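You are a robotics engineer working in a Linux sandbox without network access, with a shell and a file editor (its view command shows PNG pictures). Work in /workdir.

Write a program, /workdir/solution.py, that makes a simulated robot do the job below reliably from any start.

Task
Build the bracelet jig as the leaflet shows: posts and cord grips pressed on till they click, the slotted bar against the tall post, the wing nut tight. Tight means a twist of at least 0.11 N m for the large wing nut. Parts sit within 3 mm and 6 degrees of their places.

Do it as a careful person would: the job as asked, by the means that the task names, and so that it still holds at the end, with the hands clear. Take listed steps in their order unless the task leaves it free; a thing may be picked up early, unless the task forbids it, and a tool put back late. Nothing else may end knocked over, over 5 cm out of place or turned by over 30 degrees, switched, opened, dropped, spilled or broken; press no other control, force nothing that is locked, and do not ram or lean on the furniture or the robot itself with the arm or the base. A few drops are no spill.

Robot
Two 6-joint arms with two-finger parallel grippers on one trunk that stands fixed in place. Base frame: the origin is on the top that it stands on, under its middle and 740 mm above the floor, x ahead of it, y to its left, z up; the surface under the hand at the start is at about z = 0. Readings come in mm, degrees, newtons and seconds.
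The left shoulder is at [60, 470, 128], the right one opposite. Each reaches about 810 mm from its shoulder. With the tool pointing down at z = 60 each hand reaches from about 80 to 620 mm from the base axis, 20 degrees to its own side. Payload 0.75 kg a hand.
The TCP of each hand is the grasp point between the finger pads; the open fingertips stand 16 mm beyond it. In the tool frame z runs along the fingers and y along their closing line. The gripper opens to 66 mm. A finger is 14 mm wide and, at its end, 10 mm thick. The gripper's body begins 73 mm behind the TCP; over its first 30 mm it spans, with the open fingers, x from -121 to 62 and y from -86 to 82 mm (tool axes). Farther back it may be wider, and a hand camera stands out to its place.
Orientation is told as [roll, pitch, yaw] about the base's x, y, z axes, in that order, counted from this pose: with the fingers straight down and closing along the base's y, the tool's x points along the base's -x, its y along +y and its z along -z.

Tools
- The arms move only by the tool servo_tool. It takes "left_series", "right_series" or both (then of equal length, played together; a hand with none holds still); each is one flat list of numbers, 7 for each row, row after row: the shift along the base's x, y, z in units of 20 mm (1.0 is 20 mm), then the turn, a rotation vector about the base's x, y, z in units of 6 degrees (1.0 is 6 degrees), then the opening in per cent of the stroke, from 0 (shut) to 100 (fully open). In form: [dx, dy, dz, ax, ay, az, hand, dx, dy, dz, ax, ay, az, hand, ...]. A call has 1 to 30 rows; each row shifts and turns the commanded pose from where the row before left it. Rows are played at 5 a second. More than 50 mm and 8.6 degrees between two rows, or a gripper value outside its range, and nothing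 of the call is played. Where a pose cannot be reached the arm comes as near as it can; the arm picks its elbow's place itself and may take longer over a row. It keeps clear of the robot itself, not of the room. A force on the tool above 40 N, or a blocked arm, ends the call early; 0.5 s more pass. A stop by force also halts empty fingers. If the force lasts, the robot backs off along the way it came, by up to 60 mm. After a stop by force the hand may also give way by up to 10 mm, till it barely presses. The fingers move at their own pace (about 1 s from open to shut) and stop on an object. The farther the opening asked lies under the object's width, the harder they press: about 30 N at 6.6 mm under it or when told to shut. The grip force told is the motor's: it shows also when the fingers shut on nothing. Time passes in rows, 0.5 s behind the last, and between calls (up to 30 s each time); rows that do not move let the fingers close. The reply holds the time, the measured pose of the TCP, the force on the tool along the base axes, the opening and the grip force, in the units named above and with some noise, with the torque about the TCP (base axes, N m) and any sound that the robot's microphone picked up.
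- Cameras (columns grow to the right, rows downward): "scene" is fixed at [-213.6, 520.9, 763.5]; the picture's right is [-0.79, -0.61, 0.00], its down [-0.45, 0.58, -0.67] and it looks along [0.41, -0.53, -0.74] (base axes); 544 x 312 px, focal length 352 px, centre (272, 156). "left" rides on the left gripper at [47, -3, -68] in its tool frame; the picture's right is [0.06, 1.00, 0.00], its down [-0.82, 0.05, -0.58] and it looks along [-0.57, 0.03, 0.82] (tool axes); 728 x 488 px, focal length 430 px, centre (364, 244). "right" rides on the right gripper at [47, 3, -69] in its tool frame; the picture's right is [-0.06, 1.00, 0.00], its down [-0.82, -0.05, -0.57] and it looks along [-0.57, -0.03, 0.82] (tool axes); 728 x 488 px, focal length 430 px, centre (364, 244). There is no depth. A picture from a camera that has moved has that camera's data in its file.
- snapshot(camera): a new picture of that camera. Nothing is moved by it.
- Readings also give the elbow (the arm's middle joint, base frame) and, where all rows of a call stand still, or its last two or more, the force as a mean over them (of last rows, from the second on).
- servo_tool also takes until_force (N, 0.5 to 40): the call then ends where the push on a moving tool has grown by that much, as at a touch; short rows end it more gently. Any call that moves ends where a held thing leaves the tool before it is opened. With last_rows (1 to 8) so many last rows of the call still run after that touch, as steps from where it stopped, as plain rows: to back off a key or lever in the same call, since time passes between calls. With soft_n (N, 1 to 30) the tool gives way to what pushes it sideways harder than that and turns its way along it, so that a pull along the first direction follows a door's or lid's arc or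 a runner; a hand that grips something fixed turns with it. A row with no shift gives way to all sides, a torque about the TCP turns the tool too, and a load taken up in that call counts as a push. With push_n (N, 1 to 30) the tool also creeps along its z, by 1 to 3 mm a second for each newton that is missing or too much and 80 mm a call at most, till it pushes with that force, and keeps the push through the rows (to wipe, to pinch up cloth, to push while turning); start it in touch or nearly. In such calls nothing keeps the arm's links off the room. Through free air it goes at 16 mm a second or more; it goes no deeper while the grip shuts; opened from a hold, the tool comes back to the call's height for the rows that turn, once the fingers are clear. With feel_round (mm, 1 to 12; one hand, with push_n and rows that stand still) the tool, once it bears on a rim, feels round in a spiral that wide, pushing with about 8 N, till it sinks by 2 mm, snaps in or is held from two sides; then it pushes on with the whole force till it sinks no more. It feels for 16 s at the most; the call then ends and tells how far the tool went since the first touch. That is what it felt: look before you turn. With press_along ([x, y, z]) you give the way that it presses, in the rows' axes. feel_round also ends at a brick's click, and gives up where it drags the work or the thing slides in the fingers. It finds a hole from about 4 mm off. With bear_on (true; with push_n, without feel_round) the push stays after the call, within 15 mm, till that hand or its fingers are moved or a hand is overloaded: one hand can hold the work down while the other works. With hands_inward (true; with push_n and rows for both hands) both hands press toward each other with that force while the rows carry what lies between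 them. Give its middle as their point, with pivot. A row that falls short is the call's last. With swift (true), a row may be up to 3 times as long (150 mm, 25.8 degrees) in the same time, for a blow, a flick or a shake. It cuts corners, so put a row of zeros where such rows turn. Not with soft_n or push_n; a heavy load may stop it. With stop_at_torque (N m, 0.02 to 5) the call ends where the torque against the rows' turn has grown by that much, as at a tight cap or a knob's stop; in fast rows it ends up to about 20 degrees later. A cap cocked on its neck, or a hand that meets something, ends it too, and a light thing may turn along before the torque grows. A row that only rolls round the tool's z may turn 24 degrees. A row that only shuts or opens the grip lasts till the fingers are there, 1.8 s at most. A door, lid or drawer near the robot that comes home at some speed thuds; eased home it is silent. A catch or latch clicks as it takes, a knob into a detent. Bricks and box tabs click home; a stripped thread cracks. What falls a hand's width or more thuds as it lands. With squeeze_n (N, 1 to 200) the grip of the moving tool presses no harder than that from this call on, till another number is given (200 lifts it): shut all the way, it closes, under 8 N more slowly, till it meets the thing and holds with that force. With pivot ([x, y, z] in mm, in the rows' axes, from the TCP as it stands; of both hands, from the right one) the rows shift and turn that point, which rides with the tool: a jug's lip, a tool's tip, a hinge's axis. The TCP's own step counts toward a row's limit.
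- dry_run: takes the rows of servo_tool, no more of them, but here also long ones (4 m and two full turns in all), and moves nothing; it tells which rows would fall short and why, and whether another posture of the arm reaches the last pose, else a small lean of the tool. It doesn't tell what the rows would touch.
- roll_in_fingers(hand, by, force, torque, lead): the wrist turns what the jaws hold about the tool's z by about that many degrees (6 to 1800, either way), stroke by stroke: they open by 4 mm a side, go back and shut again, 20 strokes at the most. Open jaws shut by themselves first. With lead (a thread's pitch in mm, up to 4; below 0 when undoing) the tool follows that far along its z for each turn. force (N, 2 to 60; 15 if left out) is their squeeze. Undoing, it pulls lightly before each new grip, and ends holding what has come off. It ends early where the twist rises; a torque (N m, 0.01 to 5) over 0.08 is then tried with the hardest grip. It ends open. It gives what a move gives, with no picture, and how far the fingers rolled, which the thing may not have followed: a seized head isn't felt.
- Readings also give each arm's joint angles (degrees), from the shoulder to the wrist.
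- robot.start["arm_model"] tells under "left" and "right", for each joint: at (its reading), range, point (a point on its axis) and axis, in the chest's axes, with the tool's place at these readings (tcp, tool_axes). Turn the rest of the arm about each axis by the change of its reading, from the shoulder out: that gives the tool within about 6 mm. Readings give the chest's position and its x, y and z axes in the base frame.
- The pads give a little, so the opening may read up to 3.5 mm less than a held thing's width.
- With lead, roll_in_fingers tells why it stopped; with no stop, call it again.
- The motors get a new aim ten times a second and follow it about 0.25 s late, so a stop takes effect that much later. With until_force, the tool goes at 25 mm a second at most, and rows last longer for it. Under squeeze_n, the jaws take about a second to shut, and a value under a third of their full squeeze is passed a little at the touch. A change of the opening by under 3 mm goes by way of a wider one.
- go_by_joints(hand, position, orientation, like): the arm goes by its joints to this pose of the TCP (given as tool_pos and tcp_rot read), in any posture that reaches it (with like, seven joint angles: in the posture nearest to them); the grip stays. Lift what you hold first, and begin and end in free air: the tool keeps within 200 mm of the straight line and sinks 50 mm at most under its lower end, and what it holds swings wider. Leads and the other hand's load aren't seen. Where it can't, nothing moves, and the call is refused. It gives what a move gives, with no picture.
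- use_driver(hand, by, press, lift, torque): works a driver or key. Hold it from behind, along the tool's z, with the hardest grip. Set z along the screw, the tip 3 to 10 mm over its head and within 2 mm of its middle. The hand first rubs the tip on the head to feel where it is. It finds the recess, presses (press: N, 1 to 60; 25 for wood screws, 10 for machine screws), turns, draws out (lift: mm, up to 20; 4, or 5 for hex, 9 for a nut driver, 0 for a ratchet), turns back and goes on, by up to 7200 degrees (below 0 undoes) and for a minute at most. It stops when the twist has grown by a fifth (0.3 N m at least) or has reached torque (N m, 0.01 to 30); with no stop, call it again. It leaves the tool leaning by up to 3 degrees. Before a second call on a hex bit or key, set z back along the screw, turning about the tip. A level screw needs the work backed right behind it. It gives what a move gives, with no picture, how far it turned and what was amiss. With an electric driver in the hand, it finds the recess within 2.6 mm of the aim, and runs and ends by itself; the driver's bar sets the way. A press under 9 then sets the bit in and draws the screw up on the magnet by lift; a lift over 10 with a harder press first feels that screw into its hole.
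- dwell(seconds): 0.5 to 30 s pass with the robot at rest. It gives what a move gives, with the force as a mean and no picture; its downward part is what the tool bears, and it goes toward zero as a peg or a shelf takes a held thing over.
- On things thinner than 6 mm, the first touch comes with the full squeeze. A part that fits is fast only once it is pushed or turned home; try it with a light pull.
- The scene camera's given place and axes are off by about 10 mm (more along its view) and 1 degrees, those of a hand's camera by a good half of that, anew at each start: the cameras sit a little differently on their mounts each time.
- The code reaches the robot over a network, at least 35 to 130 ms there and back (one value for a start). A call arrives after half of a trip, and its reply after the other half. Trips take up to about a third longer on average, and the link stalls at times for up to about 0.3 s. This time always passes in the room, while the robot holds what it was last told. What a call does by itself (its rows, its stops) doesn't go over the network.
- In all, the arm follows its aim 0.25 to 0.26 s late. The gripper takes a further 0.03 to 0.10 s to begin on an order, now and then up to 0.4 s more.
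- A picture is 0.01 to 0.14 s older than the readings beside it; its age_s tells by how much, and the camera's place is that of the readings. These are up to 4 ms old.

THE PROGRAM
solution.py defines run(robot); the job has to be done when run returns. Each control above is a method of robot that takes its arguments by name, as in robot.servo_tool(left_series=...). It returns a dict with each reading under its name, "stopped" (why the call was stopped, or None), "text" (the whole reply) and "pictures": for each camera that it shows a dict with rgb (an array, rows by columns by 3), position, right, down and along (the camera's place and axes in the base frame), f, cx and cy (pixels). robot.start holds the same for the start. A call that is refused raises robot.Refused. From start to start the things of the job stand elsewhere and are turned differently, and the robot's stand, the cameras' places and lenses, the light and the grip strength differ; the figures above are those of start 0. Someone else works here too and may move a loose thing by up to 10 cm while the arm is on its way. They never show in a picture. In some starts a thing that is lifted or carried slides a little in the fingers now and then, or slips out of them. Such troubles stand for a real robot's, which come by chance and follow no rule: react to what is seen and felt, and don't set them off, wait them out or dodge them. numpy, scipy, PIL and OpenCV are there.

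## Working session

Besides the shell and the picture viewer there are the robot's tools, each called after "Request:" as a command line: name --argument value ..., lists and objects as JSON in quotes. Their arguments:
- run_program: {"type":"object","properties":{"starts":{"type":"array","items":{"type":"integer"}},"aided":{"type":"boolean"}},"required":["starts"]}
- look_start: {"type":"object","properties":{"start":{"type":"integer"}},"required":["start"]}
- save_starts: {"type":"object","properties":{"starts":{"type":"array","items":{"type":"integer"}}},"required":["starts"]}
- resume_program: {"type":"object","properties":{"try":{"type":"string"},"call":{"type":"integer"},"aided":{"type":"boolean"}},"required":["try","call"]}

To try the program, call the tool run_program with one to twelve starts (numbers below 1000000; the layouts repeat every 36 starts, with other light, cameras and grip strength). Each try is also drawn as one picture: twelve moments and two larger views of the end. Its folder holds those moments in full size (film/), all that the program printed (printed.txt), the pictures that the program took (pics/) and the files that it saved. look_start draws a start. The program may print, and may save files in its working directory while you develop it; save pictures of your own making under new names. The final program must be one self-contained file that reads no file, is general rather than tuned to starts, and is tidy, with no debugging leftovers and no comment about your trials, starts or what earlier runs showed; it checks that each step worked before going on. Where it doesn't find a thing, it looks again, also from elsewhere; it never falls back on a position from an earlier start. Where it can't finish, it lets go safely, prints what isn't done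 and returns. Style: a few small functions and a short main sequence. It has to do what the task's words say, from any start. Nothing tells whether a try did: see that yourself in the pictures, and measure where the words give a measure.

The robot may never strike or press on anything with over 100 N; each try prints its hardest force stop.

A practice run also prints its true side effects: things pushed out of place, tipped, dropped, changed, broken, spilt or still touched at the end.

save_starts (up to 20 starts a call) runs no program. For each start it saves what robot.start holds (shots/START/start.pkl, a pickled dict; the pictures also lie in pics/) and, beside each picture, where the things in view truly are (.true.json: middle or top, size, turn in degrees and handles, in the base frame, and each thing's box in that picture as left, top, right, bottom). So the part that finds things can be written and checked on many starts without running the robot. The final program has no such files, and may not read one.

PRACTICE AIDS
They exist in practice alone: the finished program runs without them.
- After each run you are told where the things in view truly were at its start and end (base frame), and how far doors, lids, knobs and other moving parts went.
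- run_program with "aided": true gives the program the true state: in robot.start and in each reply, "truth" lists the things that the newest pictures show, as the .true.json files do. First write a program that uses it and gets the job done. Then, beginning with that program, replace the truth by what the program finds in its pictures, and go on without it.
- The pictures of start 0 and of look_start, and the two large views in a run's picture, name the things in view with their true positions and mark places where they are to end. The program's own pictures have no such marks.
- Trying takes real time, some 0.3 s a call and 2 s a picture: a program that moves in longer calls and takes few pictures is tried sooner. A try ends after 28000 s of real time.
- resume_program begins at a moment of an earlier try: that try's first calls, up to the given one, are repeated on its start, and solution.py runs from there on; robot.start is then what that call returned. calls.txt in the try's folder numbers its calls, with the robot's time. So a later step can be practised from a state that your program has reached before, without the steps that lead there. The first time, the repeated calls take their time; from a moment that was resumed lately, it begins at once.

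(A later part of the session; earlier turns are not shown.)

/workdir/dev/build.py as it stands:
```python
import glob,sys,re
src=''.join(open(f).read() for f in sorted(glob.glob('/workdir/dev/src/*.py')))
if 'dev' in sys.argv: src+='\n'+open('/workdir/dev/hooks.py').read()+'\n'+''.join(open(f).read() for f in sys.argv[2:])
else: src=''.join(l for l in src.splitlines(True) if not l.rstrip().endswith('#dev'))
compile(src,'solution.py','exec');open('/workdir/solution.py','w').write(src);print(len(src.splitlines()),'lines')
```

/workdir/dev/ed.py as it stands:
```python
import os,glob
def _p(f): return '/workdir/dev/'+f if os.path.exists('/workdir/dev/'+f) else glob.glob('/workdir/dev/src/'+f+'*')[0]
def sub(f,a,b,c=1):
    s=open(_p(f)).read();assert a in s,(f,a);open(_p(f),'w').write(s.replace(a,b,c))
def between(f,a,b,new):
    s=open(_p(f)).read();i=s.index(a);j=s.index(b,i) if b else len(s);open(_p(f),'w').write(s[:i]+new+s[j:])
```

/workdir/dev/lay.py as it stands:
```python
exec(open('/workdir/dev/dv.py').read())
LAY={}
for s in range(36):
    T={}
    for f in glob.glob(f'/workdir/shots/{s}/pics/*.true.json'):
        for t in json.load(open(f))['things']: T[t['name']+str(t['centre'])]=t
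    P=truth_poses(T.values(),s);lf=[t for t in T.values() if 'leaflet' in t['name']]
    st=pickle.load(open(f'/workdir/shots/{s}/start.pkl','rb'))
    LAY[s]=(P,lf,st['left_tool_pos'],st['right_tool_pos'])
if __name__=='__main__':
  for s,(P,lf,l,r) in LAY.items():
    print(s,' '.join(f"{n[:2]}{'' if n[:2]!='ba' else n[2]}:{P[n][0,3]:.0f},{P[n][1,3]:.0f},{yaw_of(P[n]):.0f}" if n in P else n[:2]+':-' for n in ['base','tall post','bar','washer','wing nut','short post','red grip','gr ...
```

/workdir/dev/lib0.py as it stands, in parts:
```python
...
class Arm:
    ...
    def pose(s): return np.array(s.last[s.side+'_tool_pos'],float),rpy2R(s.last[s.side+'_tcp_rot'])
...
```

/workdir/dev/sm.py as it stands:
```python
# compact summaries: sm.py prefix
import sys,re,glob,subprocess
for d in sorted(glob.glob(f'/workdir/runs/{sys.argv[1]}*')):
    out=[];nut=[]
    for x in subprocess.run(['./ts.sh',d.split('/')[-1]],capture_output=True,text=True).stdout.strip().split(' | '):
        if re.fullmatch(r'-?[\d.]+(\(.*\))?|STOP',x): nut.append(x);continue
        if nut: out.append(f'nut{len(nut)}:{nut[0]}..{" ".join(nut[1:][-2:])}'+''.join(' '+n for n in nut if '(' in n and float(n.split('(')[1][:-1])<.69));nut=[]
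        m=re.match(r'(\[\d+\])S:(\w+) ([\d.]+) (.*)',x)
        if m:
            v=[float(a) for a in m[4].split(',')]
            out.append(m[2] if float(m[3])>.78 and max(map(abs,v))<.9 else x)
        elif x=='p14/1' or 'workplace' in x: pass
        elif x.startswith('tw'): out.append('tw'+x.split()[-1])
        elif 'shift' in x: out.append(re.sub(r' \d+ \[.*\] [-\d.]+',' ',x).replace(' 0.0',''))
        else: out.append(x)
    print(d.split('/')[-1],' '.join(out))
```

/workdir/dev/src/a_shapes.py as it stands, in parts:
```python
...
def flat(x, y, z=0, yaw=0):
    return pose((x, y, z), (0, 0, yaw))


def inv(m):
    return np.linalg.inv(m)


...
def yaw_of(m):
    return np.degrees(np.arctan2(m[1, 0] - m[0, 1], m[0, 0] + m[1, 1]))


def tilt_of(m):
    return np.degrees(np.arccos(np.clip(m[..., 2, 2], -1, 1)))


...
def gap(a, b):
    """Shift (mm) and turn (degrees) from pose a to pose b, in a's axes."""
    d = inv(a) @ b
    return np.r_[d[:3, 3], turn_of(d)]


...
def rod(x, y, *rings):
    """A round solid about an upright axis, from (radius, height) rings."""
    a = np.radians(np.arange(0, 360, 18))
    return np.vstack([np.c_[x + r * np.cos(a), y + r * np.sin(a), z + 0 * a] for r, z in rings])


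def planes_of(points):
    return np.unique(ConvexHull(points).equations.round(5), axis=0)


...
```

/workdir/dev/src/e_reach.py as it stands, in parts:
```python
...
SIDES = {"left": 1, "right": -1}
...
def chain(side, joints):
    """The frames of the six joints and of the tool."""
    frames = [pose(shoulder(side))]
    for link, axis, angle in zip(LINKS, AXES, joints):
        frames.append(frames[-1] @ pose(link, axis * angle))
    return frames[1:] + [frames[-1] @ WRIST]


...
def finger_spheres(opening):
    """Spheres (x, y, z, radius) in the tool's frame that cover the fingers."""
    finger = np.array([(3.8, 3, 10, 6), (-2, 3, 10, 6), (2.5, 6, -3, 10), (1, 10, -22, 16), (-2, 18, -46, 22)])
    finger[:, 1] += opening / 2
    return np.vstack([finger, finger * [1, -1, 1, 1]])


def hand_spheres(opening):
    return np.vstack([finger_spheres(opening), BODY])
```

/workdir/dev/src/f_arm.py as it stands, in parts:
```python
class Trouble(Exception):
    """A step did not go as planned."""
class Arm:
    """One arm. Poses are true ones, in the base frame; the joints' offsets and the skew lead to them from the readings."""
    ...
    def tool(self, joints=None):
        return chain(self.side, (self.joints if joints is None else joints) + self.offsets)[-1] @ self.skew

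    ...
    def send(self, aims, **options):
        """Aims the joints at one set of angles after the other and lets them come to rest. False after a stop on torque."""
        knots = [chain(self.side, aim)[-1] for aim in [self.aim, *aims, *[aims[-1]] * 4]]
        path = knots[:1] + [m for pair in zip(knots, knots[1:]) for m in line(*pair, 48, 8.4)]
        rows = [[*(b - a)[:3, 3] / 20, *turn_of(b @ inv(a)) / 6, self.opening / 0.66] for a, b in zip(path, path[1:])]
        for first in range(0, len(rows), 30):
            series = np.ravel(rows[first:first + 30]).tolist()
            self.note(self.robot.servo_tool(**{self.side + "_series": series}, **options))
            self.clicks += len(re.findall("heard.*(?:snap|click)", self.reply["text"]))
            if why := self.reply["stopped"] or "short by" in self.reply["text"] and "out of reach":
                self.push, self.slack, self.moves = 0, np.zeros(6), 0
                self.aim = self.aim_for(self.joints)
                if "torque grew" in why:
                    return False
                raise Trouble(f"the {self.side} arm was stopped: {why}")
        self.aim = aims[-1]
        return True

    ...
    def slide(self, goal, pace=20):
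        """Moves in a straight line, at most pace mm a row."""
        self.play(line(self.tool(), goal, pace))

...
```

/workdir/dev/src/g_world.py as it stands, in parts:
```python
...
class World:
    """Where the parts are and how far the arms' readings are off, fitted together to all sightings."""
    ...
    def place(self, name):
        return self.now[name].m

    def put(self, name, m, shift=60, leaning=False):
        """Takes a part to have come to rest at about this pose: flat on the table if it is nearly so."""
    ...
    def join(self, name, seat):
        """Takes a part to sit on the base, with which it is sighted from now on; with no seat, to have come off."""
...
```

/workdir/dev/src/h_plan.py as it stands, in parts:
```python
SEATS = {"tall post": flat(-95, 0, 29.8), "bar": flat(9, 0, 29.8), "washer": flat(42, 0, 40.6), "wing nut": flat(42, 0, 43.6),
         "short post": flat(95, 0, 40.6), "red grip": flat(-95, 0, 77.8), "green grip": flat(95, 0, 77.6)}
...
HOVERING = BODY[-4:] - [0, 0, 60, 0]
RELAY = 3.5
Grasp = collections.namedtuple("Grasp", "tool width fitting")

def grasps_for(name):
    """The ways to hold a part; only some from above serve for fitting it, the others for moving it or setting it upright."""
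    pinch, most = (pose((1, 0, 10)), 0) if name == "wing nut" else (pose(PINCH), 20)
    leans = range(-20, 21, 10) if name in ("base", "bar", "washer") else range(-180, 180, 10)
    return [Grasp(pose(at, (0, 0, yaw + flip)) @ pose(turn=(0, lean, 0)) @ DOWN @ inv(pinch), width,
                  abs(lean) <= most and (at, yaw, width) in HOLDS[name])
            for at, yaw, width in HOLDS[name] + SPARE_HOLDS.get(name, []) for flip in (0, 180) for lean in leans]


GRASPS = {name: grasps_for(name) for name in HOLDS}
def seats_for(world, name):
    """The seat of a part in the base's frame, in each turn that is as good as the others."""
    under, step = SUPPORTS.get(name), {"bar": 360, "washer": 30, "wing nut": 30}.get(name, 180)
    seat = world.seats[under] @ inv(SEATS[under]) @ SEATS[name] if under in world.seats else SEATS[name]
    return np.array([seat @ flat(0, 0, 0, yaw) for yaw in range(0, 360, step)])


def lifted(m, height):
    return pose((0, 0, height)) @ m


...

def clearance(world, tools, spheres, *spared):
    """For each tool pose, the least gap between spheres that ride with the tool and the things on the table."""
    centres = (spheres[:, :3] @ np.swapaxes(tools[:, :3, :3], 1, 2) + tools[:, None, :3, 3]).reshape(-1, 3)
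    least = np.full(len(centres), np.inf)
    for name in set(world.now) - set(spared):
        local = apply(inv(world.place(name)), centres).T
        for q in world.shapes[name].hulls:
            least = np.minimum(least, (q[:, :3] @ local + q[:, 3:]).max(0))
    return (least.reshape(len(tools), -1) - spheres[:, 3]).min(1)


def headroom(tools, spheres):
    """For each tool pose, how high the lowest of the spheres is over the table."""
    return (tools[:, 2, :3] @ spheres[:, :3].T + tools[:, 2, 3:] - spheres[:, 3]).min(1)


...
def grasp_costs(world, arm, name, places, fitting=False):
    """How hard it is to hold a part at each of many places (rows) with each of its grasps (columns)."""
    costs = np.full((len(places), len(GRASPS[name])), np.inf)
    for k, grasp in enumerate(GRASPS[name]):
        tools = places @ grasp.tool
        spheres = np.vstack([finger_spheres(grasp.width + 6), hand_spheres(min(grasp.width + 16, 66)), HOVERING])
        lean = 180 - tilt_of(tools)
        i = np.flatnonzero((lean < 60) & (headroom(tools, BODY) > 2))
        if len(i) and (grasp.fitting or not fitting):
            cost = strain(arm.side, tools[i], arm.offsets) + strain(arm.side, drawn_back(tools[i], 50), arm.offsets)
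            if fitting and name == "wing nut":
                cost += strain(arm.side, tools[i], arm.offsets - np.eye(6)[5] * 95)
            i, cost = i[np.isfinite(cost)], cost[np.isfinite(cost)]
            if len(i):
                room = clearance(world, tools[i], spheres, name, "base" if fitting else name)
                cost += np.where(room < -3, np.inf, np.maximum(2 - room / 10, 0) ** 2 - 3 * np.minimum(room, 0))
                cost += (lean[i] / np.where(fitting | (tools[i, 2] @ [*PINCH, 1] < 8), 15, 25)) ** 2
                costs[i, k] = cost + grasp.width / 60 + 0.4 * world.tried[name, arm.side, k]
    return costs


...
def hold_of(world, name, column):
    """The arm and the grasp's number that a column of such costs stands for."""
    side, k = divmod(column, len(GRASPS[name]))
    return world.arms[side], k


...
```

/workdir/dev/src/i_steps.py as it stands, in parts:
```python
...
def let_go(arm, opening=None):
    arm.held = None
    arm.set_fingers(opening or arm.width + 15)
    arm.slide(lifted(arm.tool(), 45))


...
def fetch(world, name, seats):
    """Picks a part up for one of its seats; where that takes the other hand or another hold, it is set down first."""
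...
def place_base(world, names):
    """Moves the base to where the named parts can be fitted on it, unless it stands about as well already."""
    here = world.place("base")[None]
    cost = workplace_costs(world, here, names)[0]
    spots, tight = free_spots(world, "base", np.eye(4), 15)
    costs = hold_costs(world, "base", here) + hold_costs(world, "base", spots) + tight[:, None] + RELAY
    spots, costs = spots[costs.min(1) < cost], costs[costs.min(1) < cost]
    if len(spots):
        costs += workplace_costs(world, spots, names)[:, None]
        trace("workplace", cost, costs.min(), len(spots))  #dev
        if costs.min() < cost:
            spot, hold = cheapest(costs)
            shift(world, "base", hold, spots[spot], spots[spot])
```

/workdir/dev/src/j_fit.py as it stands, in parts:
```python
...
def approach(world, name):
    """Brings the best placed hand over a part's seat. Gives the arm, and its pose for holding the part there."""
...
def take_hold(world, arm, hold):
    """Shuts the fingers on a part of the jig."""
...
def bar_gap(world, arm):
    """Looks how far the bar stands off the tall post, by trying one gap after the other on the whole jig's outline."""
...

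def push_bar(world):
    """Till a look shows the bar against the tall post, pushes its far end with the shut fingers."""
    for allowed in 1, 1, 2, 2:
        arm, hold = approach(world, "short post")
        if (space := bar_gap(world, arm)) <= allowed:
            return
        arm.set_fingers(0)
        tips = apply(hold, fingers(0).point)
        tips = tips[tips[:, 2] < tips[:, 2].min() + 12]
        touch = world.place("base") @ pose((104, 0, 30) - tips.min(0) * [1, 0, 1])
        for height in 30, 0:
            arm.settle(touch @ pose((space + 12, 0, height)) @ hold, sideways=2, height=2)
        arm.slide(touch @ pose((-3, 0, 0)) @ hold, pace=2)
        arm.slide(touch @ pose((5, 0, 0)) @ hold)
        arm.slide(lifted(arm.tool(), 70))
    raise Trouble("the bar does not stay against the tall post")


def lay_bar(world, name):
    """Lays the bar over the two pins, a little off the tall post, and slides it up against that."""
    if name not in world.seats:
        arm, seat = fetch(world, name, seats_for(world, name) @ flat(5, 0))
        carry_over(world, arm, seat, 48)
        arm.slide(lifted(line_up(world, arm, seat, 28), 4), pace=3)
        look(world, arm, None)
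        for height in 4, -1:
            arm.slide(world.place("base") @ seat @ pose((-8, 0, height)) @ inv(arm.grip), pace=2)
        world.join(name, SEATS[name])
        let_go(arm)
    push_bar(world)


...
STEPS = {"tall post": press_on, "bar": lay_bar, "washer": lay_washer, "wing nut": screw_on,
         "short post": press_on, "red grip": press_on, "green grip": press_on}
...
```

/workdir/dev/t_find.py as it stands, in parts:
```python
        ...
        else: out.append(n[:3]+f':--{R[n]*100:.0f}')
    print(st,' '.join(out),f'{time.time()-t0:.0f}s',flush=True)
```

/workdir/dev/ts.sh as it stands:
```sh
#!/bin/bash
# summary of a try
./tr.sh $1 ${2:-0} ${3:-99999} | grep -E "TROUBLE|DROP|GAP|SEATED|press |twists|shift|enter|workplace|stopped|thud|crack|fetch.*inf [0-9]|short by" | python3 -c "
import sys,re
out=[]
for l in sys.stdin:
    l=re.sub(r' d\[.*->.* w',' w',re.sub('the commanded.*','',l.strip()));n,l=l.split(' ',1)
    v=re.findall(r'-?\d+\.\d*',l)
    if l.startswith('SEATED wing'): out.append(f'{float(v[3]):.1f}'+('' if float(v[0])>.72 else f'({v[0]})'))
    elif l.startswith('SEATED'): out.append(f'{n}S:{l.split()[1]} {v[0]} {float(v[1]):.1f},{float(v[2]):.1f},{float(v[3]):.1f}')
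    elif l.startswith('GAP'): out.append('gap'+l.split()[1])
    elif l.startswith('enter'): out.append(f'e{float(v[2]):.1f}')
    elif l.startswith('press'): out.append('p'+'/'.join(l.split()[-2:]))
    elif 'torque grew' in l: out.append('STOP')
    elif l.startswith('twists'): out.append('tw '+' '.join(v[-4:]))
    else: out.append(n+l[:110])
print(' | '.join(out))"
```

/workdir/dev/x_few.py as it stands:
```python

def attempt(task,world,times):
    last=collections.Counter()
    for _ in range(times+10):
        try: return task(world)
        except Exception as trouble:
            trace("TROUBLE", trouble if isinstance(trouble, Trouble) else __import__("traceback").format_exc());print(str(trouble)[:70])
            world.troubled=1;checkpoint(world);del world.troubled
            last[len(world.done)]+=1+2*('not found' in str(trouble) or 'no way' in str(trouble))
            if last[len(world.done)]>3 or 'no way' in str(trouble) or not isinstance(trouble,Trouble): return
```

```bash
cd /workdir/dev; cp -r src old/src_2005; python3 - <<'E'
from ed import *
between('h_','def clearance(','def headroom(','''def room_from(hulls, tools, spheres):
    """For each tool pose, the least gap between convex hulls and spheres that ride with the tool."""
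    centres = (spheres[:, :3] @ np.swapaxes(tools[:, :3, :3], 1, 2) + tools[:, None, :3, 3]).reshape(-1, 3)
    least = np.min([(q[:, :3] @ centres.T + q[:, 3:]).max(0) for q in hulls], axis=0)
    return (least.reshape(len(tools), -1) - spheres[:, 3]).min(1)


def clearance(world, tools, spheres, *spared):
    """The same gap to the things on the table."""
    names = set(world.now) - set(spared)
    return room_from([q @ inv(world.place(name)) for name in names for q in world.shapes[name].hulls], tools, spheres)


''')
sub('h_','''                cost += (lean[i] /''','''                cost += 0.5 * np.maximum(6 - room_from(KEPT_CLEAR, tools[i], spheres), 0)
                cost += (lean[i] /''')
sub('h_','RELAY = 3.5\n','''KEPT_CLEAR = [planes_of(points) for points in (
    rod(0, 0, (60, 0), (60, 46)), rod(0, 0, (40, 40), (40, 110)), np.vstack([rod(0, 0, (32, 110)), rod(-150, 0, (36, 570))]),
    *[rod(60, y, (r, 0), (r, top)) for y in (-470, 470) for r, top in ((125, 80), (80, 150))])]
RELAY = 3.5
''')
sub('f_','''                if "torque grew" in why:
                    return False
''','''                miss = gap(chain(self.side, self.aim)[-1], path[-1])
                if "torque grew" in why or why == "out of reach" and np.abs(miss).max() < 5:
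                    return False
''')
between('j_','def push_bar(','def lay_bar(','''def push_bar(world):
    """Till a look shows the bar against the tall post, takes hold of it and slides it there."""
    for allowed in 1, 1, 2, 2:
        if (space := bar_gap(world, approach(world, "short post")[0])) <= allowed:
            return
        arm, hold = approach(world, "bar")
        take_hold(world, arm, lifted(hold, 1))
        arm.slide(pose(-(space + 4) * world.place("base")[:3, 0]) @ arm.tool(), pace=2)
        let_go(arm)
    raise Trouble("the bar does not stay against the tall post")


''')
E
cat > t_plan.py <<'E'
exec(open('/workdir/dev/lay.py').read().split("if __name__")[0])
trace=lambda *a:None
def world_of(s):
    class R: start=pickle.load(open(f'/workdir/shots/{s}/start.pkl','rb'))
    w=World([Arm(R,x) for x in SIDES]);P=dict(LAY[s][0]);sg=-1 if s in(7,23) else 1
    P.setdefault('leaflet',flat(435 if s in(7,23) else 480,0,0,-90))
    if 'washer' not in P and 'rest' in P: P['washer']=P['rest']@flat(-27,0,15.7)
    for n,d in(('washer',flat(300,-330*sg,15.7)),('wing nut',flat(320,-260*sg)),('short post',flat(20,200*sg)),('red grip',flat(100,330*sg))): P.setdefault(n,d)
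    for n,m in P.items(): w.put(n,m)
    return w
def g(world,name,hold,m):
    arm,k=hold_of(world,name,hold);G=GRASPS[name][k]
    r=room_from(KEPT_CLEAR,(m@G.tool)[None],np.vstack([finger_spheres(G.width+6),hand_spheres(min(G.width+16,66)),HOVERING]))[0]
    return f'{arm.side[0]}{G.width:.0f}/{180-tilt_of(G.tool):.0f}'+(f'!{r:.0f}' if r<6 else '')
if __name__=='__main__':
  for s in map(int,sys.argv[1:]):
    w=world_of(s);t0=time.time();out=[]
    def shift(world,name,hold,release,place):
        out.append(f'MV {name[:3]} {g(world,name,hold,world.place(name))}({place[0,3]:.0f},{place[1,3]:.0f},{yaw_of(place):.0f})');world.put(name,place)
    def pick(world,name,hold): out.append(g(world,name,hold,world.place(name)))
    def trace(*a):
        if a[0]=='workplace': out.append(f'wp {a[1]:.1f}>{a[2]:.1f};')
        if a[0]=='fetch': out.append(f'{a[1][:2]}:{a[2]:.0f}')
    place_base(w,list(STEPS));t1=time.time()-t0
    for n in STEPS:
        try: fetch(w,n,seats_for(w,n))
        except Trouble as e: out.append('FAIL')
        w.now.pop(n);w.join(n,SEATS[n])
    print(s,*out,f'{time.time()-t0:.0f}s',flush=True)
E
nproc; time (seq 0 35 | xargs -P 4 -n 3 python3 t_plan.py | sort -n)
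```

```text
2
Still running in the background as job /tmp/bash_jobs.1000/6a9a1dcb3102 (pid 4437).
```

```bash
cat /tmp/bash_jobs.1000/6a9a1dcb3102/stdout /tmp/bash_jobs.1000/6a9a1dcb3102/stderr | sed 's/ta:\|ba:\|wa:\|wi:\|sh:\|re:\|gr://g' | cut -c1-230
```

```text
2
0 wp 23.0>19.1; MV bas l42/0(260,60,-120) 3 l18/20 4 l42/10!5 3 r22/0 1 r33/0 1 l18/0 2 l49/10 1 r24/0 73s
1 wp 10.2>13.8; 1 r18/0 2 l42/0 3 r22/0 1 r33/0 1 r18/0 2 l24/10 3 r49/10!6 44s
2 wp inf>18.6; MV bas r42/0(135,-90,-75) 1 r18/10 2 l42/10 3 r22/0 4 r33/0 7 MV sho l18/0(210,30,120) 1 r18/0 3 l49/10 1 r24/0 67s
3 wp inf>18.9; MV bas r42/10(260,60,-105) inf MV tal r18/0(110,-120,0) 3 l18/10 2 l42/0 3 r22/0 2 r33/0 1 l18/0 1 l24/0 1 r24/0 105s
4 wp 14.1>15.1; 1 r18/0 4 r42/20 3 r22/0 1 r33/0 2 r42/10 9 MV red l24/0(285,0,60) 1 r24/0 11 r24/20!-9 77s
5 wp 14.1>16.0; inf MV tal r18/0(285,0,120) 1 l18/0 2 r42/10 4 r22/0 3 r33/0 2 l18/10 1 l24/0 1 r24/0 92s
6 wp inf>15.1; MV bas r42/10(185,-30,15) 1 r18/0 1 l42/0 3 r22/0 inf FAIL 1 l18/0 1 l24/10 1 r24/0 77s
7 wp 9.3>14.6; 1 r18/0 3 l42/0!5 3 l22/0 1 l33/0 1 r18/10 2 r24/10 1 l24/0 32s
8 wp inf>18.6; MV bas l42/0(110,120,75) 1 r18/0 2 l42/0 7 r22/20 inf MV win r33/20(185,-30,-150) 1 l33/0 1 l18/0 3 l49/10 inf MV gre r24/10(185,-30,-150) 1 l24/0 80s
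9 wp inf>13.4; MV bas l42/0(185,0,-30) 1 r18/10 1 l42/0 3 r22/0 1 r33/0 2 l18/10 1 l24/0 1 r24/0 69s
10 wp 6.7>11.2; 1 r18/0 1 l42/0 3 r22/0 1 r33/0 1 l18/10 1 l24/0 1 r24/10 42s
11 wp 16.8>19.4; 1 r18/0 7 r42/20 3 r22/0 14 r33/0 5 r18/20 2 l24/10 2 r49/10 65s
12 wp inf>22.7; MV bas l42/0(135,150,-105) 1 l18/10 2 l42/0 5 r22/10 inf MV win r33/30(235,30,120) 1 l33/0 1 l18/0 6 l24/0!2 2 r24/0 60s
13 wp inf>15.7; MV bas r42/10(310,-90,90) 1 r18/0 2 r42/0 3 r22/0 3 r33/0 1 l18/0 inf MV red l24/0(135,0,150) 1 r24/0 2 r24/10 44s
14 wp 15.2>13.9; MV bas l42/0(135,120,-75) 3 l42/10 1 l42/0 4 r22/10 4 l33/0 1 l18/0 4 l49/0!2 1 r24/0 61s
15 wp inf>21.2; MV bas l42/0(135,90,-60) 2 l18/10 1 l42/0 3 r22/0 3 r33/0 5 l42/10 4 l24/20!4 1 r24/0 42s
16 wp 24.5>12.9; MV bas r42/10(160,30,-30) 2 l18/10 1 l42/0 3 r22/0 1 r33/0 1 l18/0 1 l24/0 1 r24/0 49s
17 wp inf>12.9; MV bas r42/10(160,-30,30) 1 r18/0 3 r42/10 3 r22/0 1 r33/0 1 l18/0 2 l24/10 1 r24/0 65s
18 wp inf>20.2; MV bas l42/0(110,150,-75) 4 l42/10!4 2 l42/0 3 l22/0 inf MV win r33/0(260,0,90) 1 l33/0 1 l18/0 2 l24/10 2 r24/10 43s
19 wp inf>16.8; MV bas r42/0(185,30,15) 1 r42/0 3 r42/0 4 r22/0 2 r33/0 1 l18/0 3 l49/10 2 r24/10 98s
20 wp inf>16.2; MV bas l42/0(235,-30,0) 1 r18/0 1 l42/0 3 r22/0 2 r33/0 3 l18/20!5 1 l24/0 1 r24/0 60s
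21 wp inf>18.1; MV bas l42/0(110,150,75) 1 r18/0 1 l42/0 8 MV was r22/0(185,30,30) 1 l22/0 2 l33/0 1 l18/0 5 l24/0 inf MV gre r24/0(185,-30,90) 1 l24/0 102s
22 wp 14.7>18.7; 1 r18/0 1 r42/0 3 r22/0 4 r33/0 inf MV sho l18/0(210,0,90) 1 r18/0 1 l24/0 4 r24/20!5 121s
23 wp 12.4>13.2; inf MV tal l18/0(235,30,180) 1 r18/0 2 l42/10 4 l22/0 3 l33/0 1 r18/0 2 r24/10 1 l24/0 85s
24 wp 14.1>17.3; 1 r18/0 6 l42/10 3 r22/0 1 r33/0 5 l42/20 1 l24/0 1 r24/0 87s
25 wp inf>18.2; MV bas r42/0(135,-120,-75) 1 r18/0 1 r42/0 3 r22/0 3 r33/0 6 MV sho l18/0(210,0,90) 1 r18/0 1 l24/0 1 r24/0 152s
26 wp inf>16.3; MV bas l42/10(135,-90,-90) 1 r18/0 2 l42/10 3 r22/0 2 r33/0 inf MV sho l18/0(235,60,150) 1 r18/10 1 l24/0 1 r24/0 80s
27 wp 11.6>14.6; 1 r18/0 3 l42/0 3 r22/0 1 r33/0 8 MV sho l18/0(210,30,90) 1 r18/0 1 l24/0 2 r24/10!6 94s
28 wp inf>28.3; MV bas l42/20!-11(110,-120,-90) 1 r18/0 2 r42/0 3 r22/0 2 r33/0 3 r18/20 1 l24/0 2 r49/10 83s
29 wp inf>18.0; MV bas r42/10(135,-120,-75) 1 r18/0 1 r42/0 3 r22/0 4 r33/0 2 r18/10 1 l24/0 5 r24/0!2 72s
30 wp inf>19.3; MV bas r42/0(110,-90,-120) 1 r42/0 4 r42/10 3 r22/0 1 r33/0 2 r42/10 1 l24/0 2 r24/10 48s
31 wp 21.3>16.7; MV bas l42/0(160,60,75) 1 r18/0 1 l42/0 5 r22/10 inf MV win r33/20(235,0,-120) 1 l33/0 1 l18/0 1 l24/0 inf MV gre r24/20!-9(285,0,0) 1 l24/0 129s
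32 wp inf>15.1; MV bas l42/10(235,-30,15) 1 r18/0 8 r42/0 3 r22/0 1 r33/0 1 l18/10 2 l24/10 2 r49/10 94s
33 wp inf>18.5; MV bas r42/0(160,-60,15) 1 r18/10 3 l42/10 3 r22/0 inf FAIL 1 l18/10 2 l24/10 1 r24/0 50s
34 wp inf>16.4; MV bas l42/10(210,-60,-15) 1 r18/0 8 l42/20 3 r22/0 1 r33/0 4 l18/20 1 l24/0 1 r24/0 71s
35 wp inf>12.3; MV bas l42/0(185,30,-15) 1 r18/10 1 l42/0 3 r22/0 1 r33/0 1 l18/0 1 l24/0 1 r24/10 34s

real	12m29.504s
user	8m34.168s
sys	10m37.047s
```

```bash
cd /workdir/dev; python3 - <<'E'
from ed import *
sub('h_','''    least = np.min([(q[:, :3] @ centres.T + q[:, 3:]).max(0) for q in hulls], axis=0)
''','''    least = functools.reduce(np.minimum, ((q[:, :3] @ centres.T + q[:, 3:]).max(0) for q in hulls))
''')
sub('h_','''    leans = range(-20, 21, 10) if name in ("base", "bar", "washer") else range(-180, 180, 10)
''','''    limit = {"base": 40, "bar": 40, "washer": 20}.get(name, 180)
    leans = range(-limit, min(limit + 1, 180), 10)
''')
E
python3 sm.py 055_start28 | cut -c1-400; grep -m3 "option" ../runs/055_start28/trace.txt; time python3 t_plan.py 28 3 | cut -c1-250; python3 build.py dev x_few.py
```

```text
055_start28 [28]shift base  e6.8 tall bar e9.0 washer e5.8 nut8:6.2..2.7 2.1 [238]S:bar 0.97 -1.0,-0.1,0.4 nut7:2.0..STOP 0.2 tw0.26 bar e9.2 short e3.5 red e5.8 [407]S:green 0.77 -0.6,-0.1,0.2
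[28] option base left 10 42 160.0 159.98
[49] option tall post right 54 18 180.0 179.99
[71] option bar right 7 42 180.0 179.97
28 wp inf>28.3; MV bas l42/20!-11(110,-120,-90) ta:1 r18/0 ba:2 r42/0 wa:3 r22/0 wi:2 r33/0 sh:3 r18/20 re:1 l24/0 gr:2 r49/10 54s
3 wp inf>18.9; MV bas r42/10(260,60,-105) ta:inf MV tal r18/0(110,-120,0) ta:3 l18/10 ba:2 l42/0 wa:3 r22/0 wi:2 r33/0 sh:1 l18/0 re:1 l24/0 gr:1 r24/0 46s
1671 lines
real	1m41.755s
user	0m24.601s
sys	0m44.317s
```

```bash
cd /workdir/dev; python3 - <<'E'
from ed import *
sub('h_','''    limit = {"base": 40, "bar": 40, "washer": 20}.get(name, 180)
    leans = range(-limit, min(limit + 1, 180), 10)
''','''    leans = range(-20, 21, 10) if name in ("base", "bar", "washer") else range(-180, 180, 10)
''')
between('h_','    centres = (spheres[:, :3] @ np.swap','def clearance(','''    least = np.full(len(tools), np.inf)
    for *centre, radius in spheres:
        centres = (tools @ [*centre, 1]).T
        least = np.min([least, *[(q @ centres).max(0) - radius for q in hulls]], axis=0)
    return least


''')
E
time python3 t_plan.py 28 3 | cut -c1-250
```

```text
28 wp inf>28.3; MV bas l42/20!-11(110,-120,-90) ta:1 r18/0 ba:2 r42/0 wa:3 r22/0 wi:2 r33/0 sh:3 r18/20 re:1 l24/0 gr:2 r49/10 38s
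3 wp inf>18.9; MV bas r42/10(260,60,-105) ta:inf MV tal r18/0(110,-120,0) ta:3 l18/10 ba:2 l42/0 wa:3 r22/0 wi:2 r33/0 sh:1 l18/0 re:1 l24/0 gr:1 r24/0 38s
real	1m18.748s
user	0m55.403s
sys	0m1.181s
```

```bash
cd /workdir/dev; python3 - <<'E'
from ed import *
between('h_','    least = np.full(len(tools), np.inf)\n    for *centre','def clearance(','''    centres = np.hstack(tools @ np.c_[spheres[:, :3], np.ones(len(spheres))].T).astype(np.float32)
    least = functools.reduce(np.minimum, ((q.astype(np.float32) @ centres).max(0) for q in hulls))
    return (least.reshape(len(tools), -1) - spheres[:, 3]).min(1)


''')
E
time python3 t_plan.py 28 3 | cut -c1-250
```

```text
28 wp inf>28.3; MV bas l42/20!-11(110,-120,-90) ta:1 r18/0 ba:2 r42/0 wa:3 r22/0 wi:2 r33/0 sh:3 r18/20 re:1 l24/0 gr:2 r49/10 12s
3 wp inf>18.9; MV bas r42/10(260,60,-105) ta:inf MV tal r18/0(110,-120,0) ta:3 l18/10 ba:2 l42/0 wa:3 r22/0 wi:2 r33/0 sh:1 l18/0 re:1 l24/0 gr:1 r24/0 20s
real	0m34.506s
user	0m17.294s
sys	0m10.288s
```

```bash
cd /workdir/dev; python3 build.py dev x_few.py
```

```text
1670 lines
```

Request:
run_program --starts '[72,73,74,76,86,83,93,94,95,96,97,101]' --aided true

```text
start 72: the program ran to its end; ended at 1328 s after 490 calls; force stops 0; side effects: none; picture: runs/061_start72/film.png
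truly, at the start (base frame, mm): ruled jig base middle [292.0, 184.0, 27.0], turned 65.0 degrees; slotted jig bar middle [107.0, 56.0, 12.0], turned -73.0 degrees; nylon washer middle [312.0, -18.0, 18.0], turned -117.0 degrees; tall jig post middle [159.0, -118.0, 29.0], turned 26.0 degrees; large wing nut middle [239.0, -233.0, 8.0], turned 41.0 degrees; short jig post middle [52.0, 239.0, 23.0], turned 9.0 degrees; cord grip middle [85.0, 295.0, 12.0], turned 104.0 degrees; cord grip middle [147.0, -258.0, 12.0], turned 167.0 degrees; hardware rest middle [299.0, -42.0, 8.0], turned -117.0 degrees; jig leaflet middle [485.0, -4.0, 133.0], turned -89.0 degrees
truly, at the end (base frame, mm): ruled jig base middle [251.0, 59.0, 27.0], turned -122.0 degrees; slotted jig bar middle [246.0, 51.0, 41.0], turned -123.0 degrees; tall jig post middle [302.0, 139.0, 59.0], turned 58.0 degrees; large wing nut middle [228.0, 23.0, 52.0], turned -111.0 degrees; short jig post middle [199.0, -21.0, 65.0], turned -123.0 degrees; cord grip middle [302.0, 139.0, 90.0], turned -122.0 degrees; cord grip middle [199.0, -21.0, 90.0], turned 58.0 degrees
The jig is built.

start 73: the program ran to its end; ended at 888 s after 229 calls; force stops 0; side effects: none; picture: runs/061_start73/film.png
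truly, at the start (base frame, mm): ruled jig base middle [192.0, -50.0, 27.0], turned -173.0 degrees; slotted jig bar middle [194.0, 113.0, 12.0], turned -167.0 degrees; nylon washer middle [166.0, -162.0, 18.0], turned -97.0 degrees; tall jig post middle [-46.0, -93.0, 29.0], turned 121.0 degrees; large wing nut middle [298.0, -170.0, 8.0], turned 53.0 degrees; short jig post middle [123.0, 16.0, 23.0], turned 62.0 degrees; cord grip middle [27.0, 194.0, 12.0], turned 159.0 degrees; cord grip middle [57.0, -330.0, 12.0], turned -98.0 degrees; jig leaflet middle [472.0, 94.0, 133.0], turned -93.0 degrees; hardware rest middle [163.0, -189.0, 8.0], turned -97.0 degrees
truly, at the end (base frame, mm): ruled jig base middle [192.0, -50.0, 27.0], turned -173.0 degrees; slotted jig bar middle [194.0, 113.0, 12.0], turned -167.0 degrees; nylon washer middle [166.0, -162.0, 18.0], turned -97.0 degrees; tall jig post middle [-45.0, -94.0, 29.0], turned 121.0 degrees; short jig post middle [123.0, 16.0, 23.0], turned 62.0 degrees; cord grip middle [27.0, 194.0, 12.0], turned 159.0 degrees; cord grip middle [57.0, -330.0, 12.0], turned -98.0 degrees; hardware rest middle [163.0, -189.0, 8.0], turned -97.0 degrees; sealed paste pot middle [500.0, 500.0, 42.0], turned -90.0 degrees; masking tape roll middle [520.0, 400.0, 12.0], turned -90.0 degrees
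the right arm has no free way
the right arm has no free way
the right arm has no free way
the right arm has no free way
the right arm has no free way
the right arm has no free way
the right arm has no free way
the right arm has no free way
Not done: tall post, bar, washer, wing nut, short post, red grip, green grip

start 74: the program ran to its end; ended at 1295 s after 468 calls; force stops 0; side effects: none; picture: runs/061_start74/film.png
truly, at the start (base frame, mm): ruled jig base middle [90.0, -50.0, 27.0], turned -90.0 degrees; slotted jig bar middle [266.0, 61.0, 12.0], turned 29.0 degrees; nylon washer middle [217.0, -85.0, 18.0], turned -63.0 degrees; tall jig post middle [8.0, -115.0, 29.0], turned -56.0 degrees; large wing nut middle [164.0, -249.0, 8.0], turned 100.0 degrees; short jig post middle [26.0, 179.0, 23.0], turned -161.0 degrees; cord grip middle [180.0, 337.0, 12.0], turned 137.0 degrees; cord grip middle [16.0, -228.0, 12.0], turned 64.0 degrees; jig leaflet middle [498.0, -74.0, 133.0], turned -93.0 degrees; hardware rest middle [229.0, -109.0, 8.0], turned -63.0 degrees; masking tape roll middle [570.0, 350.0, 12.0], turned -90.0 degrees
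truly, at the end (base frame, mm): ruled jig base middle [125.0, -90.0, 27.0], turned -80.0 degrees; slotted jig bar middle [126.0, -99.0, 41.0], turned -80.0 degrees; nylon washer middle [132.0, -131.0, 42.0], turned 85.0 degrees; tall jig post middle [109.0, 4.0, 59.0], turned 100.0 degrees; large wing nut middle [132.0, -131.0, 52.0], turned -114.0 degrees; short jig post middle [141.0, -183.0, 65.0], turned 100.0 degrees; cord grip middle [109.0, 4.0, 90.0], turned 100.0 degrees; cord grip middle [141.0, -183.0, 90.0], turned -80.0 degrees; sealed paste pot middle [550.0, 450.0, 42.0], turned -90.0 degrees; masking tape roll middle [570.0, 350.0, 12.0], turned -90.0 degrees; hardware rest middle [229.0, -109.0, 8.0], turned -63.0 degrees
The jig is built.

start 76: the program ran to its end; ended at 1918 s after 674 calls; force stops 0; side effects: none; picture: runs/061_start76/film.png
truly, at the start (base frame, mm): ruled jig base middle [171.0, -144.0, 27.0], turned 89.0 degrees; slotted jig bar middle [233.0, 119.0, 12.0], turned 99.0 degrees; tall jig post middle [65.0, -156.0, 29.0], turned 138.0 degrees; short jig post middle [87.0, 41.0, 23.0], turned -152.0 degrees; cord grip middle [145.0, 173.0, 12.0], turned 56.0 degrees; cord grip middle [97.0, -310.0, 12.0], turned 62.0 degrees; jig leaflet middle [491.0, -45.0, 133.0], turned -93.0 degrees; hardware rest middle [247.0, -223.0, 8.0], turned -108.0 degrees
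truly, at the end (base frame, mm): ruled jig base middle [138.0, -159.0, 27.0], turned 57.0 degrees; slotted jig bar middle [143.0, -151.0, 41.0], turned 56.0 degrees; tall jig post middle [86.0, -238.0, 59.0], turned 56.0 degrees; short jig post middle [192.0, -80.0, 65.0], turned -124.0 degrees; cord grip middle [86.0, -238.0, 90.0], turned 56.0 degrees; cord grip middle [97.0, -310.0, 12.0], turned 62.0 degrees; hardware rest middle [246.0, -225.0, 8.0], turned -109.0 degrees; sealed paste pot middle [550.0, 500.0, 42.0], turned -90.0 degrees; masking tape roll middle [570.0, 400.0, 12.0], turned -90.0 degrees
the base is not where it was
the right arm was stopped: out of reach
the right arm was stopped: out of reach
the right arm was stopped: out of reach
the right arm was stopped: out of reach
Not done: green grip

start 86: the program ran to its end; ended at 1280 s after 465 calls; force stops 0; side effects: none; picture: runs/061_start86/film.png
truly, at the start (base frame, mm): ruled jig base middle [123.0, 109.0, 27.0], turned -83.0 degrees; slotted jig bar middle [287.0, 137.0, 12.0], turned -41.0 degrees; nylon washer middle [230.0, -103.0, 18.0], turned -90.0 degrees; tall jig post middle [308.0, -64.0, 29.0], turned -69.0 degrees; large wing nut middle [240.0, 10.0, 8.0], turned 178.0 degrees; short jig post middle [34.0, 115.0, 23.0], turned -38.0 degrees; cord grip middle [135.0, 294.0, 12.0], turned -124.0 degrees; cord grip middle [169.0, -251.0, 12.0], turned 58.0 degrees; sealed paste pot middle [550.0, 550.0, 42.0], turned -90.0 degrees; masking tape roll middle [570.0, 450.0, 12.0], turned -90.0 degrees; hardware rest middle [230.0, -130.0, 8.0], turned -90.0 degrees
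truly, at the end (base frame, mm): ruled jig base middle [135.0, 134.0, 27.0], turned -75.0 degrees; slotted jig bar middle [138.0, 125.0, 41.0], turned -75.0 degrees; nylon washer middle [145.0, 94.0, 42.0], turned 166.0 degrees; tall jig post middle [111.0, 226.0, 59.0], turned -76.0 degrees; short jig post middle [160.0, 43.0, 65.0], turned -74.0 degrees; cord grip middle [111.0, 226.0, 90.0], turned 105.0 degrees; cord grip middle [160.0, 43.0, 90.0], turned -75.0 degrees; sealed paste pot middle [550.0, 550.0, 42.0], turned -90.0 degrees; masking tape roll middle [570.0, 450.0, 12.0], turned -90.0 degrees; hardware rest middle [230.0, -130.0, 8.0], turned -90.0 degrees
The jig is built.

start 83: the program ran to its end; ended at 1296 s after 470 calls; force stops 1, the hardest at 46 N; side effects: none; picture: runs/061_start83/film.png
truly, at the start (base frame, mm): ruled jig base middle [125.0, -110.0, 27.0], turned -93.0 degrees; slotted jig bar middle [216.0, -32.0, 12.0], turned 79.0 degrees; nylon washer middle [300.0, -183.0, 18.0], turned -109.0 degrees; tall jig post middle [197.0, -206.0, 29.0], turned -18.0 degrees; large wing nut middle [247.0, -322.0, 8.0], turned -159.0 degrees; short jig post middle [223.0, 139.0, 23.0], turned 142.0 degrees; cord grip middle [225.0, 256.0, 12.0], turned 27.0 degrees; cord grip middle [223.0, -427.0, 12.0], turned -151.0 degrees; sealed paste pot middle [550.0, 450.0, 42.0], turned -90.0 degrees; hardware rest middle [291.0, -209.0, 8.0], turned -109.0 degrees; jig leaflet middle [497.0, -91.0, 133.0], turned -98.0 degrees; masking tape roll middle [570.0, 350.0, 12.0], turned -90.0 degrees
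truly, at the end (base frame, mm): ruled jig base middle [123.0, -101.0, 27.0], turned -93.0 degrees; slotted jig bar middle [122.0, -110.0, 41.0], turned -93.0 degrees; tall jig post middle [127.0, -6.0, 59.0], turned -93.0 degrees; large wing nut middle [121.0, -143.0, 52.0], turned 91.0 degrees; short jig post middle [118.0, -195.0, 65.0], turned -92.0 degrees; cord grip middle [127.0, -6.0, 90.0], turned 87.0 degrees; cord grip middle [118.0, -195.0, 90.0], turned 88.0 degrees; hardware rest middle [291.0, -209.0, 8.0], turned -109.0 degrees; sealed paste pot middle [550.0, 450.0, 42.0], turned -90.0 degrees; masking tape roll middle [570.0, 350.0, 12.0], turned -90.0 degrees
the right arm was stopped: stopped in row 4 (right hand): the force on
The jig is built.

start 93: the simulator could not run this start; take another

start 94: the program ran to its end; ended at 1373 s after 483 calls; force stops 0; side effects: none; picture: runs/061_start94/film.png
truly, at the start (base frame, mm): ruled jig base middle [125.0, -99.0, 27.0], turned -79.0 degrees; slotted jig bar middle [261.0, 30.0, 12.0], turned -55.0 degrees; nylon washer middle [250.0, -197.0, 18.0], turned -83.0 degrees; tall jig post middle [113.0, -280.0, 29.0], turned -81.0 degrees; short jig post middle [172.0, 168.0, 23.0], turned 38.0 degrees; cord grip middle [62.0, 190.0, 12.0], turned 155.0 degrees; cord grip middle [200.0, -389.0, 12.0], turned 71.0 degrees; sealed paste pot middle [550.0, 450.0, 42.0], turned -90.0 degrees; masking tape roll middle [570.0, 350.0, 12.0], turned -90.0 degrees; hardware rest middle [253.0, -223.0, 8.0], turned -83.0 degrees; jig leaflet middle [482.0, 30.0, 133.0], turned -83.0 degrees
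truly, at the end (base frame, mm): ruled jig base middle [123.0, -97.0, 27.0], turned -77.0 degrees; slotted jig bar middle [125.0, -105.0, 41.0], turned -77.0 degrees; tall jig post middle [102.0, -4.0, 59.0], turned -77.0 degrees; large wing nut middle [132.0, -137.0, 52.0], turned -99.0 degrees; short jig post middle [144.0, -189.0, 65.0], turned -77.0 degrees; cord grip middle [102.0, -4.0, 90.0], turned -77.0 degrees; cord grip middle [144.0, -189.0, 90.0], turned -77.0 degrees; hardware rest middle [253.0, -223.0, 8.0], turned -83.0 degrees; sealed paste pot middle [550.0, 450.0, 42.0], turned -90.0 degrees; masking tape roll middle [570.0, 350.0, 12.0], turned -90.0 degrees
the washer is not where it was
The jig is built.

start 95: the program ran to its end; ended at 1230 s after 432 calls; force stops 0; side effects: none; picture: runs/061_start95/film.png
truly, at the start (base frame, mm): ruled jig base middle [172.0, -98.0, 27.0], turned 96.0 degrees; slotted jig bar middle [116.0, 108.0, 12.0], turned -169.0 degrees; nylon washer middle [109.0, 277.0, 18.0], turned 119.0 degrees; tall jig post middle [190.0, 247.0, 29.0], turned -145.0 degrees; large wing nut middle [76.0, 202.0, 8.0], turned 45.0 degrees; short jig post middle [278.0, -53.0, 23.0], turned 113.0 degrees; cord grip middle [160.0, -275.0, 12.0], turned -136.0 degrees; cord grip middle [212.0, 346.0, 12.0], turned 59.0 degrees; hardware rest middle [96.0, 301.0, 8.0], turned 119.0 degrees
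truly, at the end (base frame, mm): ruled jig base middle [172.0, -101.0, 27.0], turned 96.0 degrees; slotted jig bar middle [171.0, -92.0, 41.0], turned 96.0 degrees; nylon washer middle [168.0, -60.0, 42.0], turned -39.0 degrees; tall jig post middle [181.0, -196.0, 59.0], turned -84.0 degrees; large wing nut middle [168.0, -60.0, 52.0], turned -51.0 degrees; cord grip middle [181.0, -196.0, 90.0], turned 96.0 degrees; cord grip middle [163.0, -7.0, 90.0], turned 96.0 degrees; hardware rest middle [96.0, 301.0, 8.0], turned 119.0 degrees
The jig is built.

start 96: the simulator could not run this start; take another

start 97: the program did not end by itself; ended at 84 s after 28 calls; force stops 0; side effects: none; picture: runs/061_start97/film.png
truly, at the start (base frame, mm): ruled jig base middle [90.0, -50.0, 27.0], turned -90.0 degrees; slotted jig bar middle [272.0, 12.0, 12.0], turned 25.0 degrees; nylon washer middle [263.0, -97.0, 18.0], turned -125.0 degrees; tall jig post middle [14.0, -115.0, 29.0], turned -49.0 degrees; short jig post middle [37.0, 114.0, 23.0], turned -150.0 degrees; cord grip middle [208.0, 269.0, 12.0], turned 140.0 degrees; cord grip middle [56.0, -240.0, 12.0], turned -54.0 degrees; jig leaflet middle [506.0, -61.0, 133.0], turned -90.0 degrees; hardware rest middle [248.0, -119.0, 8.0], turned -125.0 degrees; masking tape roll middle [570.0, 350.0, 12.0], turned -90.0 degrees
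truly, at the end (base frame, mm): ruled jig base middle [90.0, -50.0, 27.0], turned -90.0 degrees; slotted jig bar middle [272.0, 12.0, 12.0], turned 25.0 degrees; nylon washer middle [263.0, -97.0, 18.0], turned -125.0 degrees; tall jig post middle [14.0, -115.0, 29.0], turned -49.0 degrees; large wing nut middle [231.0, -210.0, 8.0], turned -77.0 degrees; short jig post middle [37.0, 114.0, 23.0], turned -150.0 degrees; cord grip middle [208.0, 269.0, 12.0], turned 140.0 degrees; cord grip middle [56.0, -240.0, 12.0], turned -54.0 degrees; hardware rest middle [248.0, -119.0, 8.0], turned -125.0 degrees; sealed paste pot middle [550.0, 450.0, 42.0], turned -90.0 degrees; jig leaflet middle [506.0, -61.0, 133.0], turned -90.0 degrees; masking tape roll middle [570.0, 350.0, 12.0], turned -90.0 degrees

start 101: the program did not end by itself; ended at 85 s after 28 calls; force stops 0; side effects: none; picture: runs/061_start101/film.png
truly, at the start (base frame, mm): ruled jig base middle [90.0, -50.0, 27.0], turned -90.0 degrees; slotted jig bar middle [232.0, 2.0, 12.0], turned 157.0 degrees; tall jig post middle [53.0, -252.0, 29.0], turned 129.0 degrees; short jig post middle [127.0, 104.0, 23.0], turned 14.0 degrees; cord grip middle [199.0, 273.0, 12.0], turned 62.0 degrees; cord grip middle [118.0, -291.0, 12.0], turned -14.0 degrees; hardware rest middle [271.0, -210.0, 8.0], turned -113.0 degrees; jig leaflet middle [491.0, -135.0, 133.0], turned -81.0 degrees; masking tape roll middle [570.0, 350.0, 12.0], turned -90.0 degrees
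truly, at the end (base frame, mm): ruled jig base middle [90.0, -50.0, 27.0], turned -90.0 degrees; slotted jig bar middle [232.0, 2.0, 12.0], turned 157.0 degrees; nylon washer middle [282.0, -185.0, 18.0], turned -113.0 degrees; tall jig post middle [53.0, -252.0, 29.0], turned 129.0 degrees; large wing nut middle [309.0, -229.0, 5.0], turned 86.0 degrees; short jig post middle [127.0, 104.0, 23.0], turned 14.0 degrees; cord grip middle [199.0, 273.0, 12.0], turned 62.0 degrees; cord grip middle [118.0, -291.0, 12.0], turned -14.0 degrees; hardware rest middle [271.0, -210.0, 8.0], turned -113.0 degrees; sealed paste pot middle [550.0, 450.0, 42.0], turned -90.0 degrees; jig leaflet middle [491.0, -135.0, 133.0], turned -81.0 degrees; masking tape roll middle [570.0, 350.0, 12.0], turned -90.0 degrees
```

```bash
cd /workdir/runs; free -m; ls 061_start97 061_start93 061_start96; tail -5 061_start97/printed.txt; tail -3 061_start97/trace.txt | cut -c1-200; tail -3 061_start97/calls.txt | cut -c1-200; cd ../dev; python3 sm.py 061 | cut -c1-700; /usr/bin/time -v python3 t_plan.py 25 2>&1 | grep -i "maximum res\|wp"; cat /sys/fs/cgroup/memory.max 2>/dev/null
```

```text
               total        used        free      shared  buff/cache   available
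Mem:            3991         436        3387          13         436        3554
Swap:              0           0           0
061_start93:
pics
printed.txt
solution.py
trace.txt

061_start96:
pics
printed.txt
solution.py
trace.txt

061_start97:
calls.txt
film
film.png
pics
printed.txt
solution.py
trace.txt
   #27 servo r n14 d[ -2.9 168.7   0.3]  -> [143.2, -34.9, 236.9] [0.3, 9.9, -139.7] F[-1.2, -11.4, -6.3] Tz0.05 w65.8 
[28] fingers right 0.98 [-7.55  2.48 16.31 -0.52 -0.47  0.21]
[28]   try bar 0 0.92 [280.53  20.48] [0.97 1.  ]
26 80.0 s snapshot
27 83.5 s servo_tool
28 83.5 s snapshot
061_start101 
061_start72 [29]shift base  e6.8 tall gap0 bar e8.1 [128]S:washer 0.89 0.4,-0.5,-1.0 e4.6 nut4:4.3..3.0 2.5 gap0 bar nut13:3.5..0.4 0.6 tw0.12 nut3:0.5..STOP 0.3 tw0.28 e6.0 short e4.7 red e4.6 green
061_start73 [55]TROUBLE the right arm has no free way [111]TROUBLE the right arm has no free way [167]TROUBLE the right arm has no free way [206]TROUBLE the right arm has no free way [220]TROUBLE the right arm has no free way [225]TROUBLE the right arm has no free way [227]TROUBLE the right arm has no free way [229]TROUBLE the right arm has no free way
061_start74 [28]shift base  e6.0 [83]S:tall 0.9 -0.8,1.5,1.2 gap0 bar e8.5 washer e5.2 nut6:4.9..3.0 2.3 gap0 bar nut9:1.9..STOP -0.4 tw0.28 [354]shift short post  e7.0 short e5.9 red e6.0 green
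061_start76 e7.5 tall gap0 bar e7.6 washer e5.6 [145]TROUBLE the base is not where it was nut1:5.9.. nut8:5.5..3.2 2.6 gap0 bar nut8:2.1..STOP 0.4 tw0.15 nut1:0.4.. tw0.15 nut1:0.7.. tw0.18 nut1:0.7.. tw0.22 e6.2 short [497]shift red grip  e6.5 red [557]TROUBLE the right arm was stopped: out of reach [594]TROUBLE the right arm was stopped: out of reach [631]TROUBLE the right arm was stopped: out of reach [668]TROUBLE the right arm was stopped: out of reach
061_start83 e4.2 tall gap0 bar e8.8 washer e6.0 nut6:5.4..3.1 2.3 gap0 bar nut10:1.2..-1.4 -1.1 tw0.28 e8.1 short e2.5 red #404r n8 w64.8 stopped in row 4 (right hand): the force on the tool passed its limit at 46 N (the readings are fro [404]TROUBLE the right arm was stopped: stopped in row 4 (right hand): the force on the tool passed its limit at 46 e4.8 green
061_start86 [29]shift base  e9.5 tall gap0 bar e6.7 [131]S:washer 0.92 0.6,0.4,1.2 e6.3 nut11:6.7..2.7 2.2 gap1 [305]S:bar 0.94 0.9,0.2,-0.0 nut6:2.4..STOP 0.0 tw0.27 e5.1 short e5.3 red e5.3 green
061_start93 
061_start94 e5.8 tall gap0 bar [97]TROUBLE the washer is not where it was e6.9 washer e5.8 nut7:5.2..2.8 2.0 gap0 bar nut8:1.5..STOP -0.5 tw0.33 [362]shift short post  e8.3 short e7.9 red e4.9 green
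061_start95 [28]shift tall post  e8.6 tall gap0 bar e7.5 [129]S:washer 0.85 -0.3,-0.1,-1.1 e5.3 nut8:5.8..2.6 2.0 gap0 bar nut6:1.9..STOP 0.2 tw0.32 e6.7 short e6.7 red e1.9 green
061_start96 
061_start97 
```

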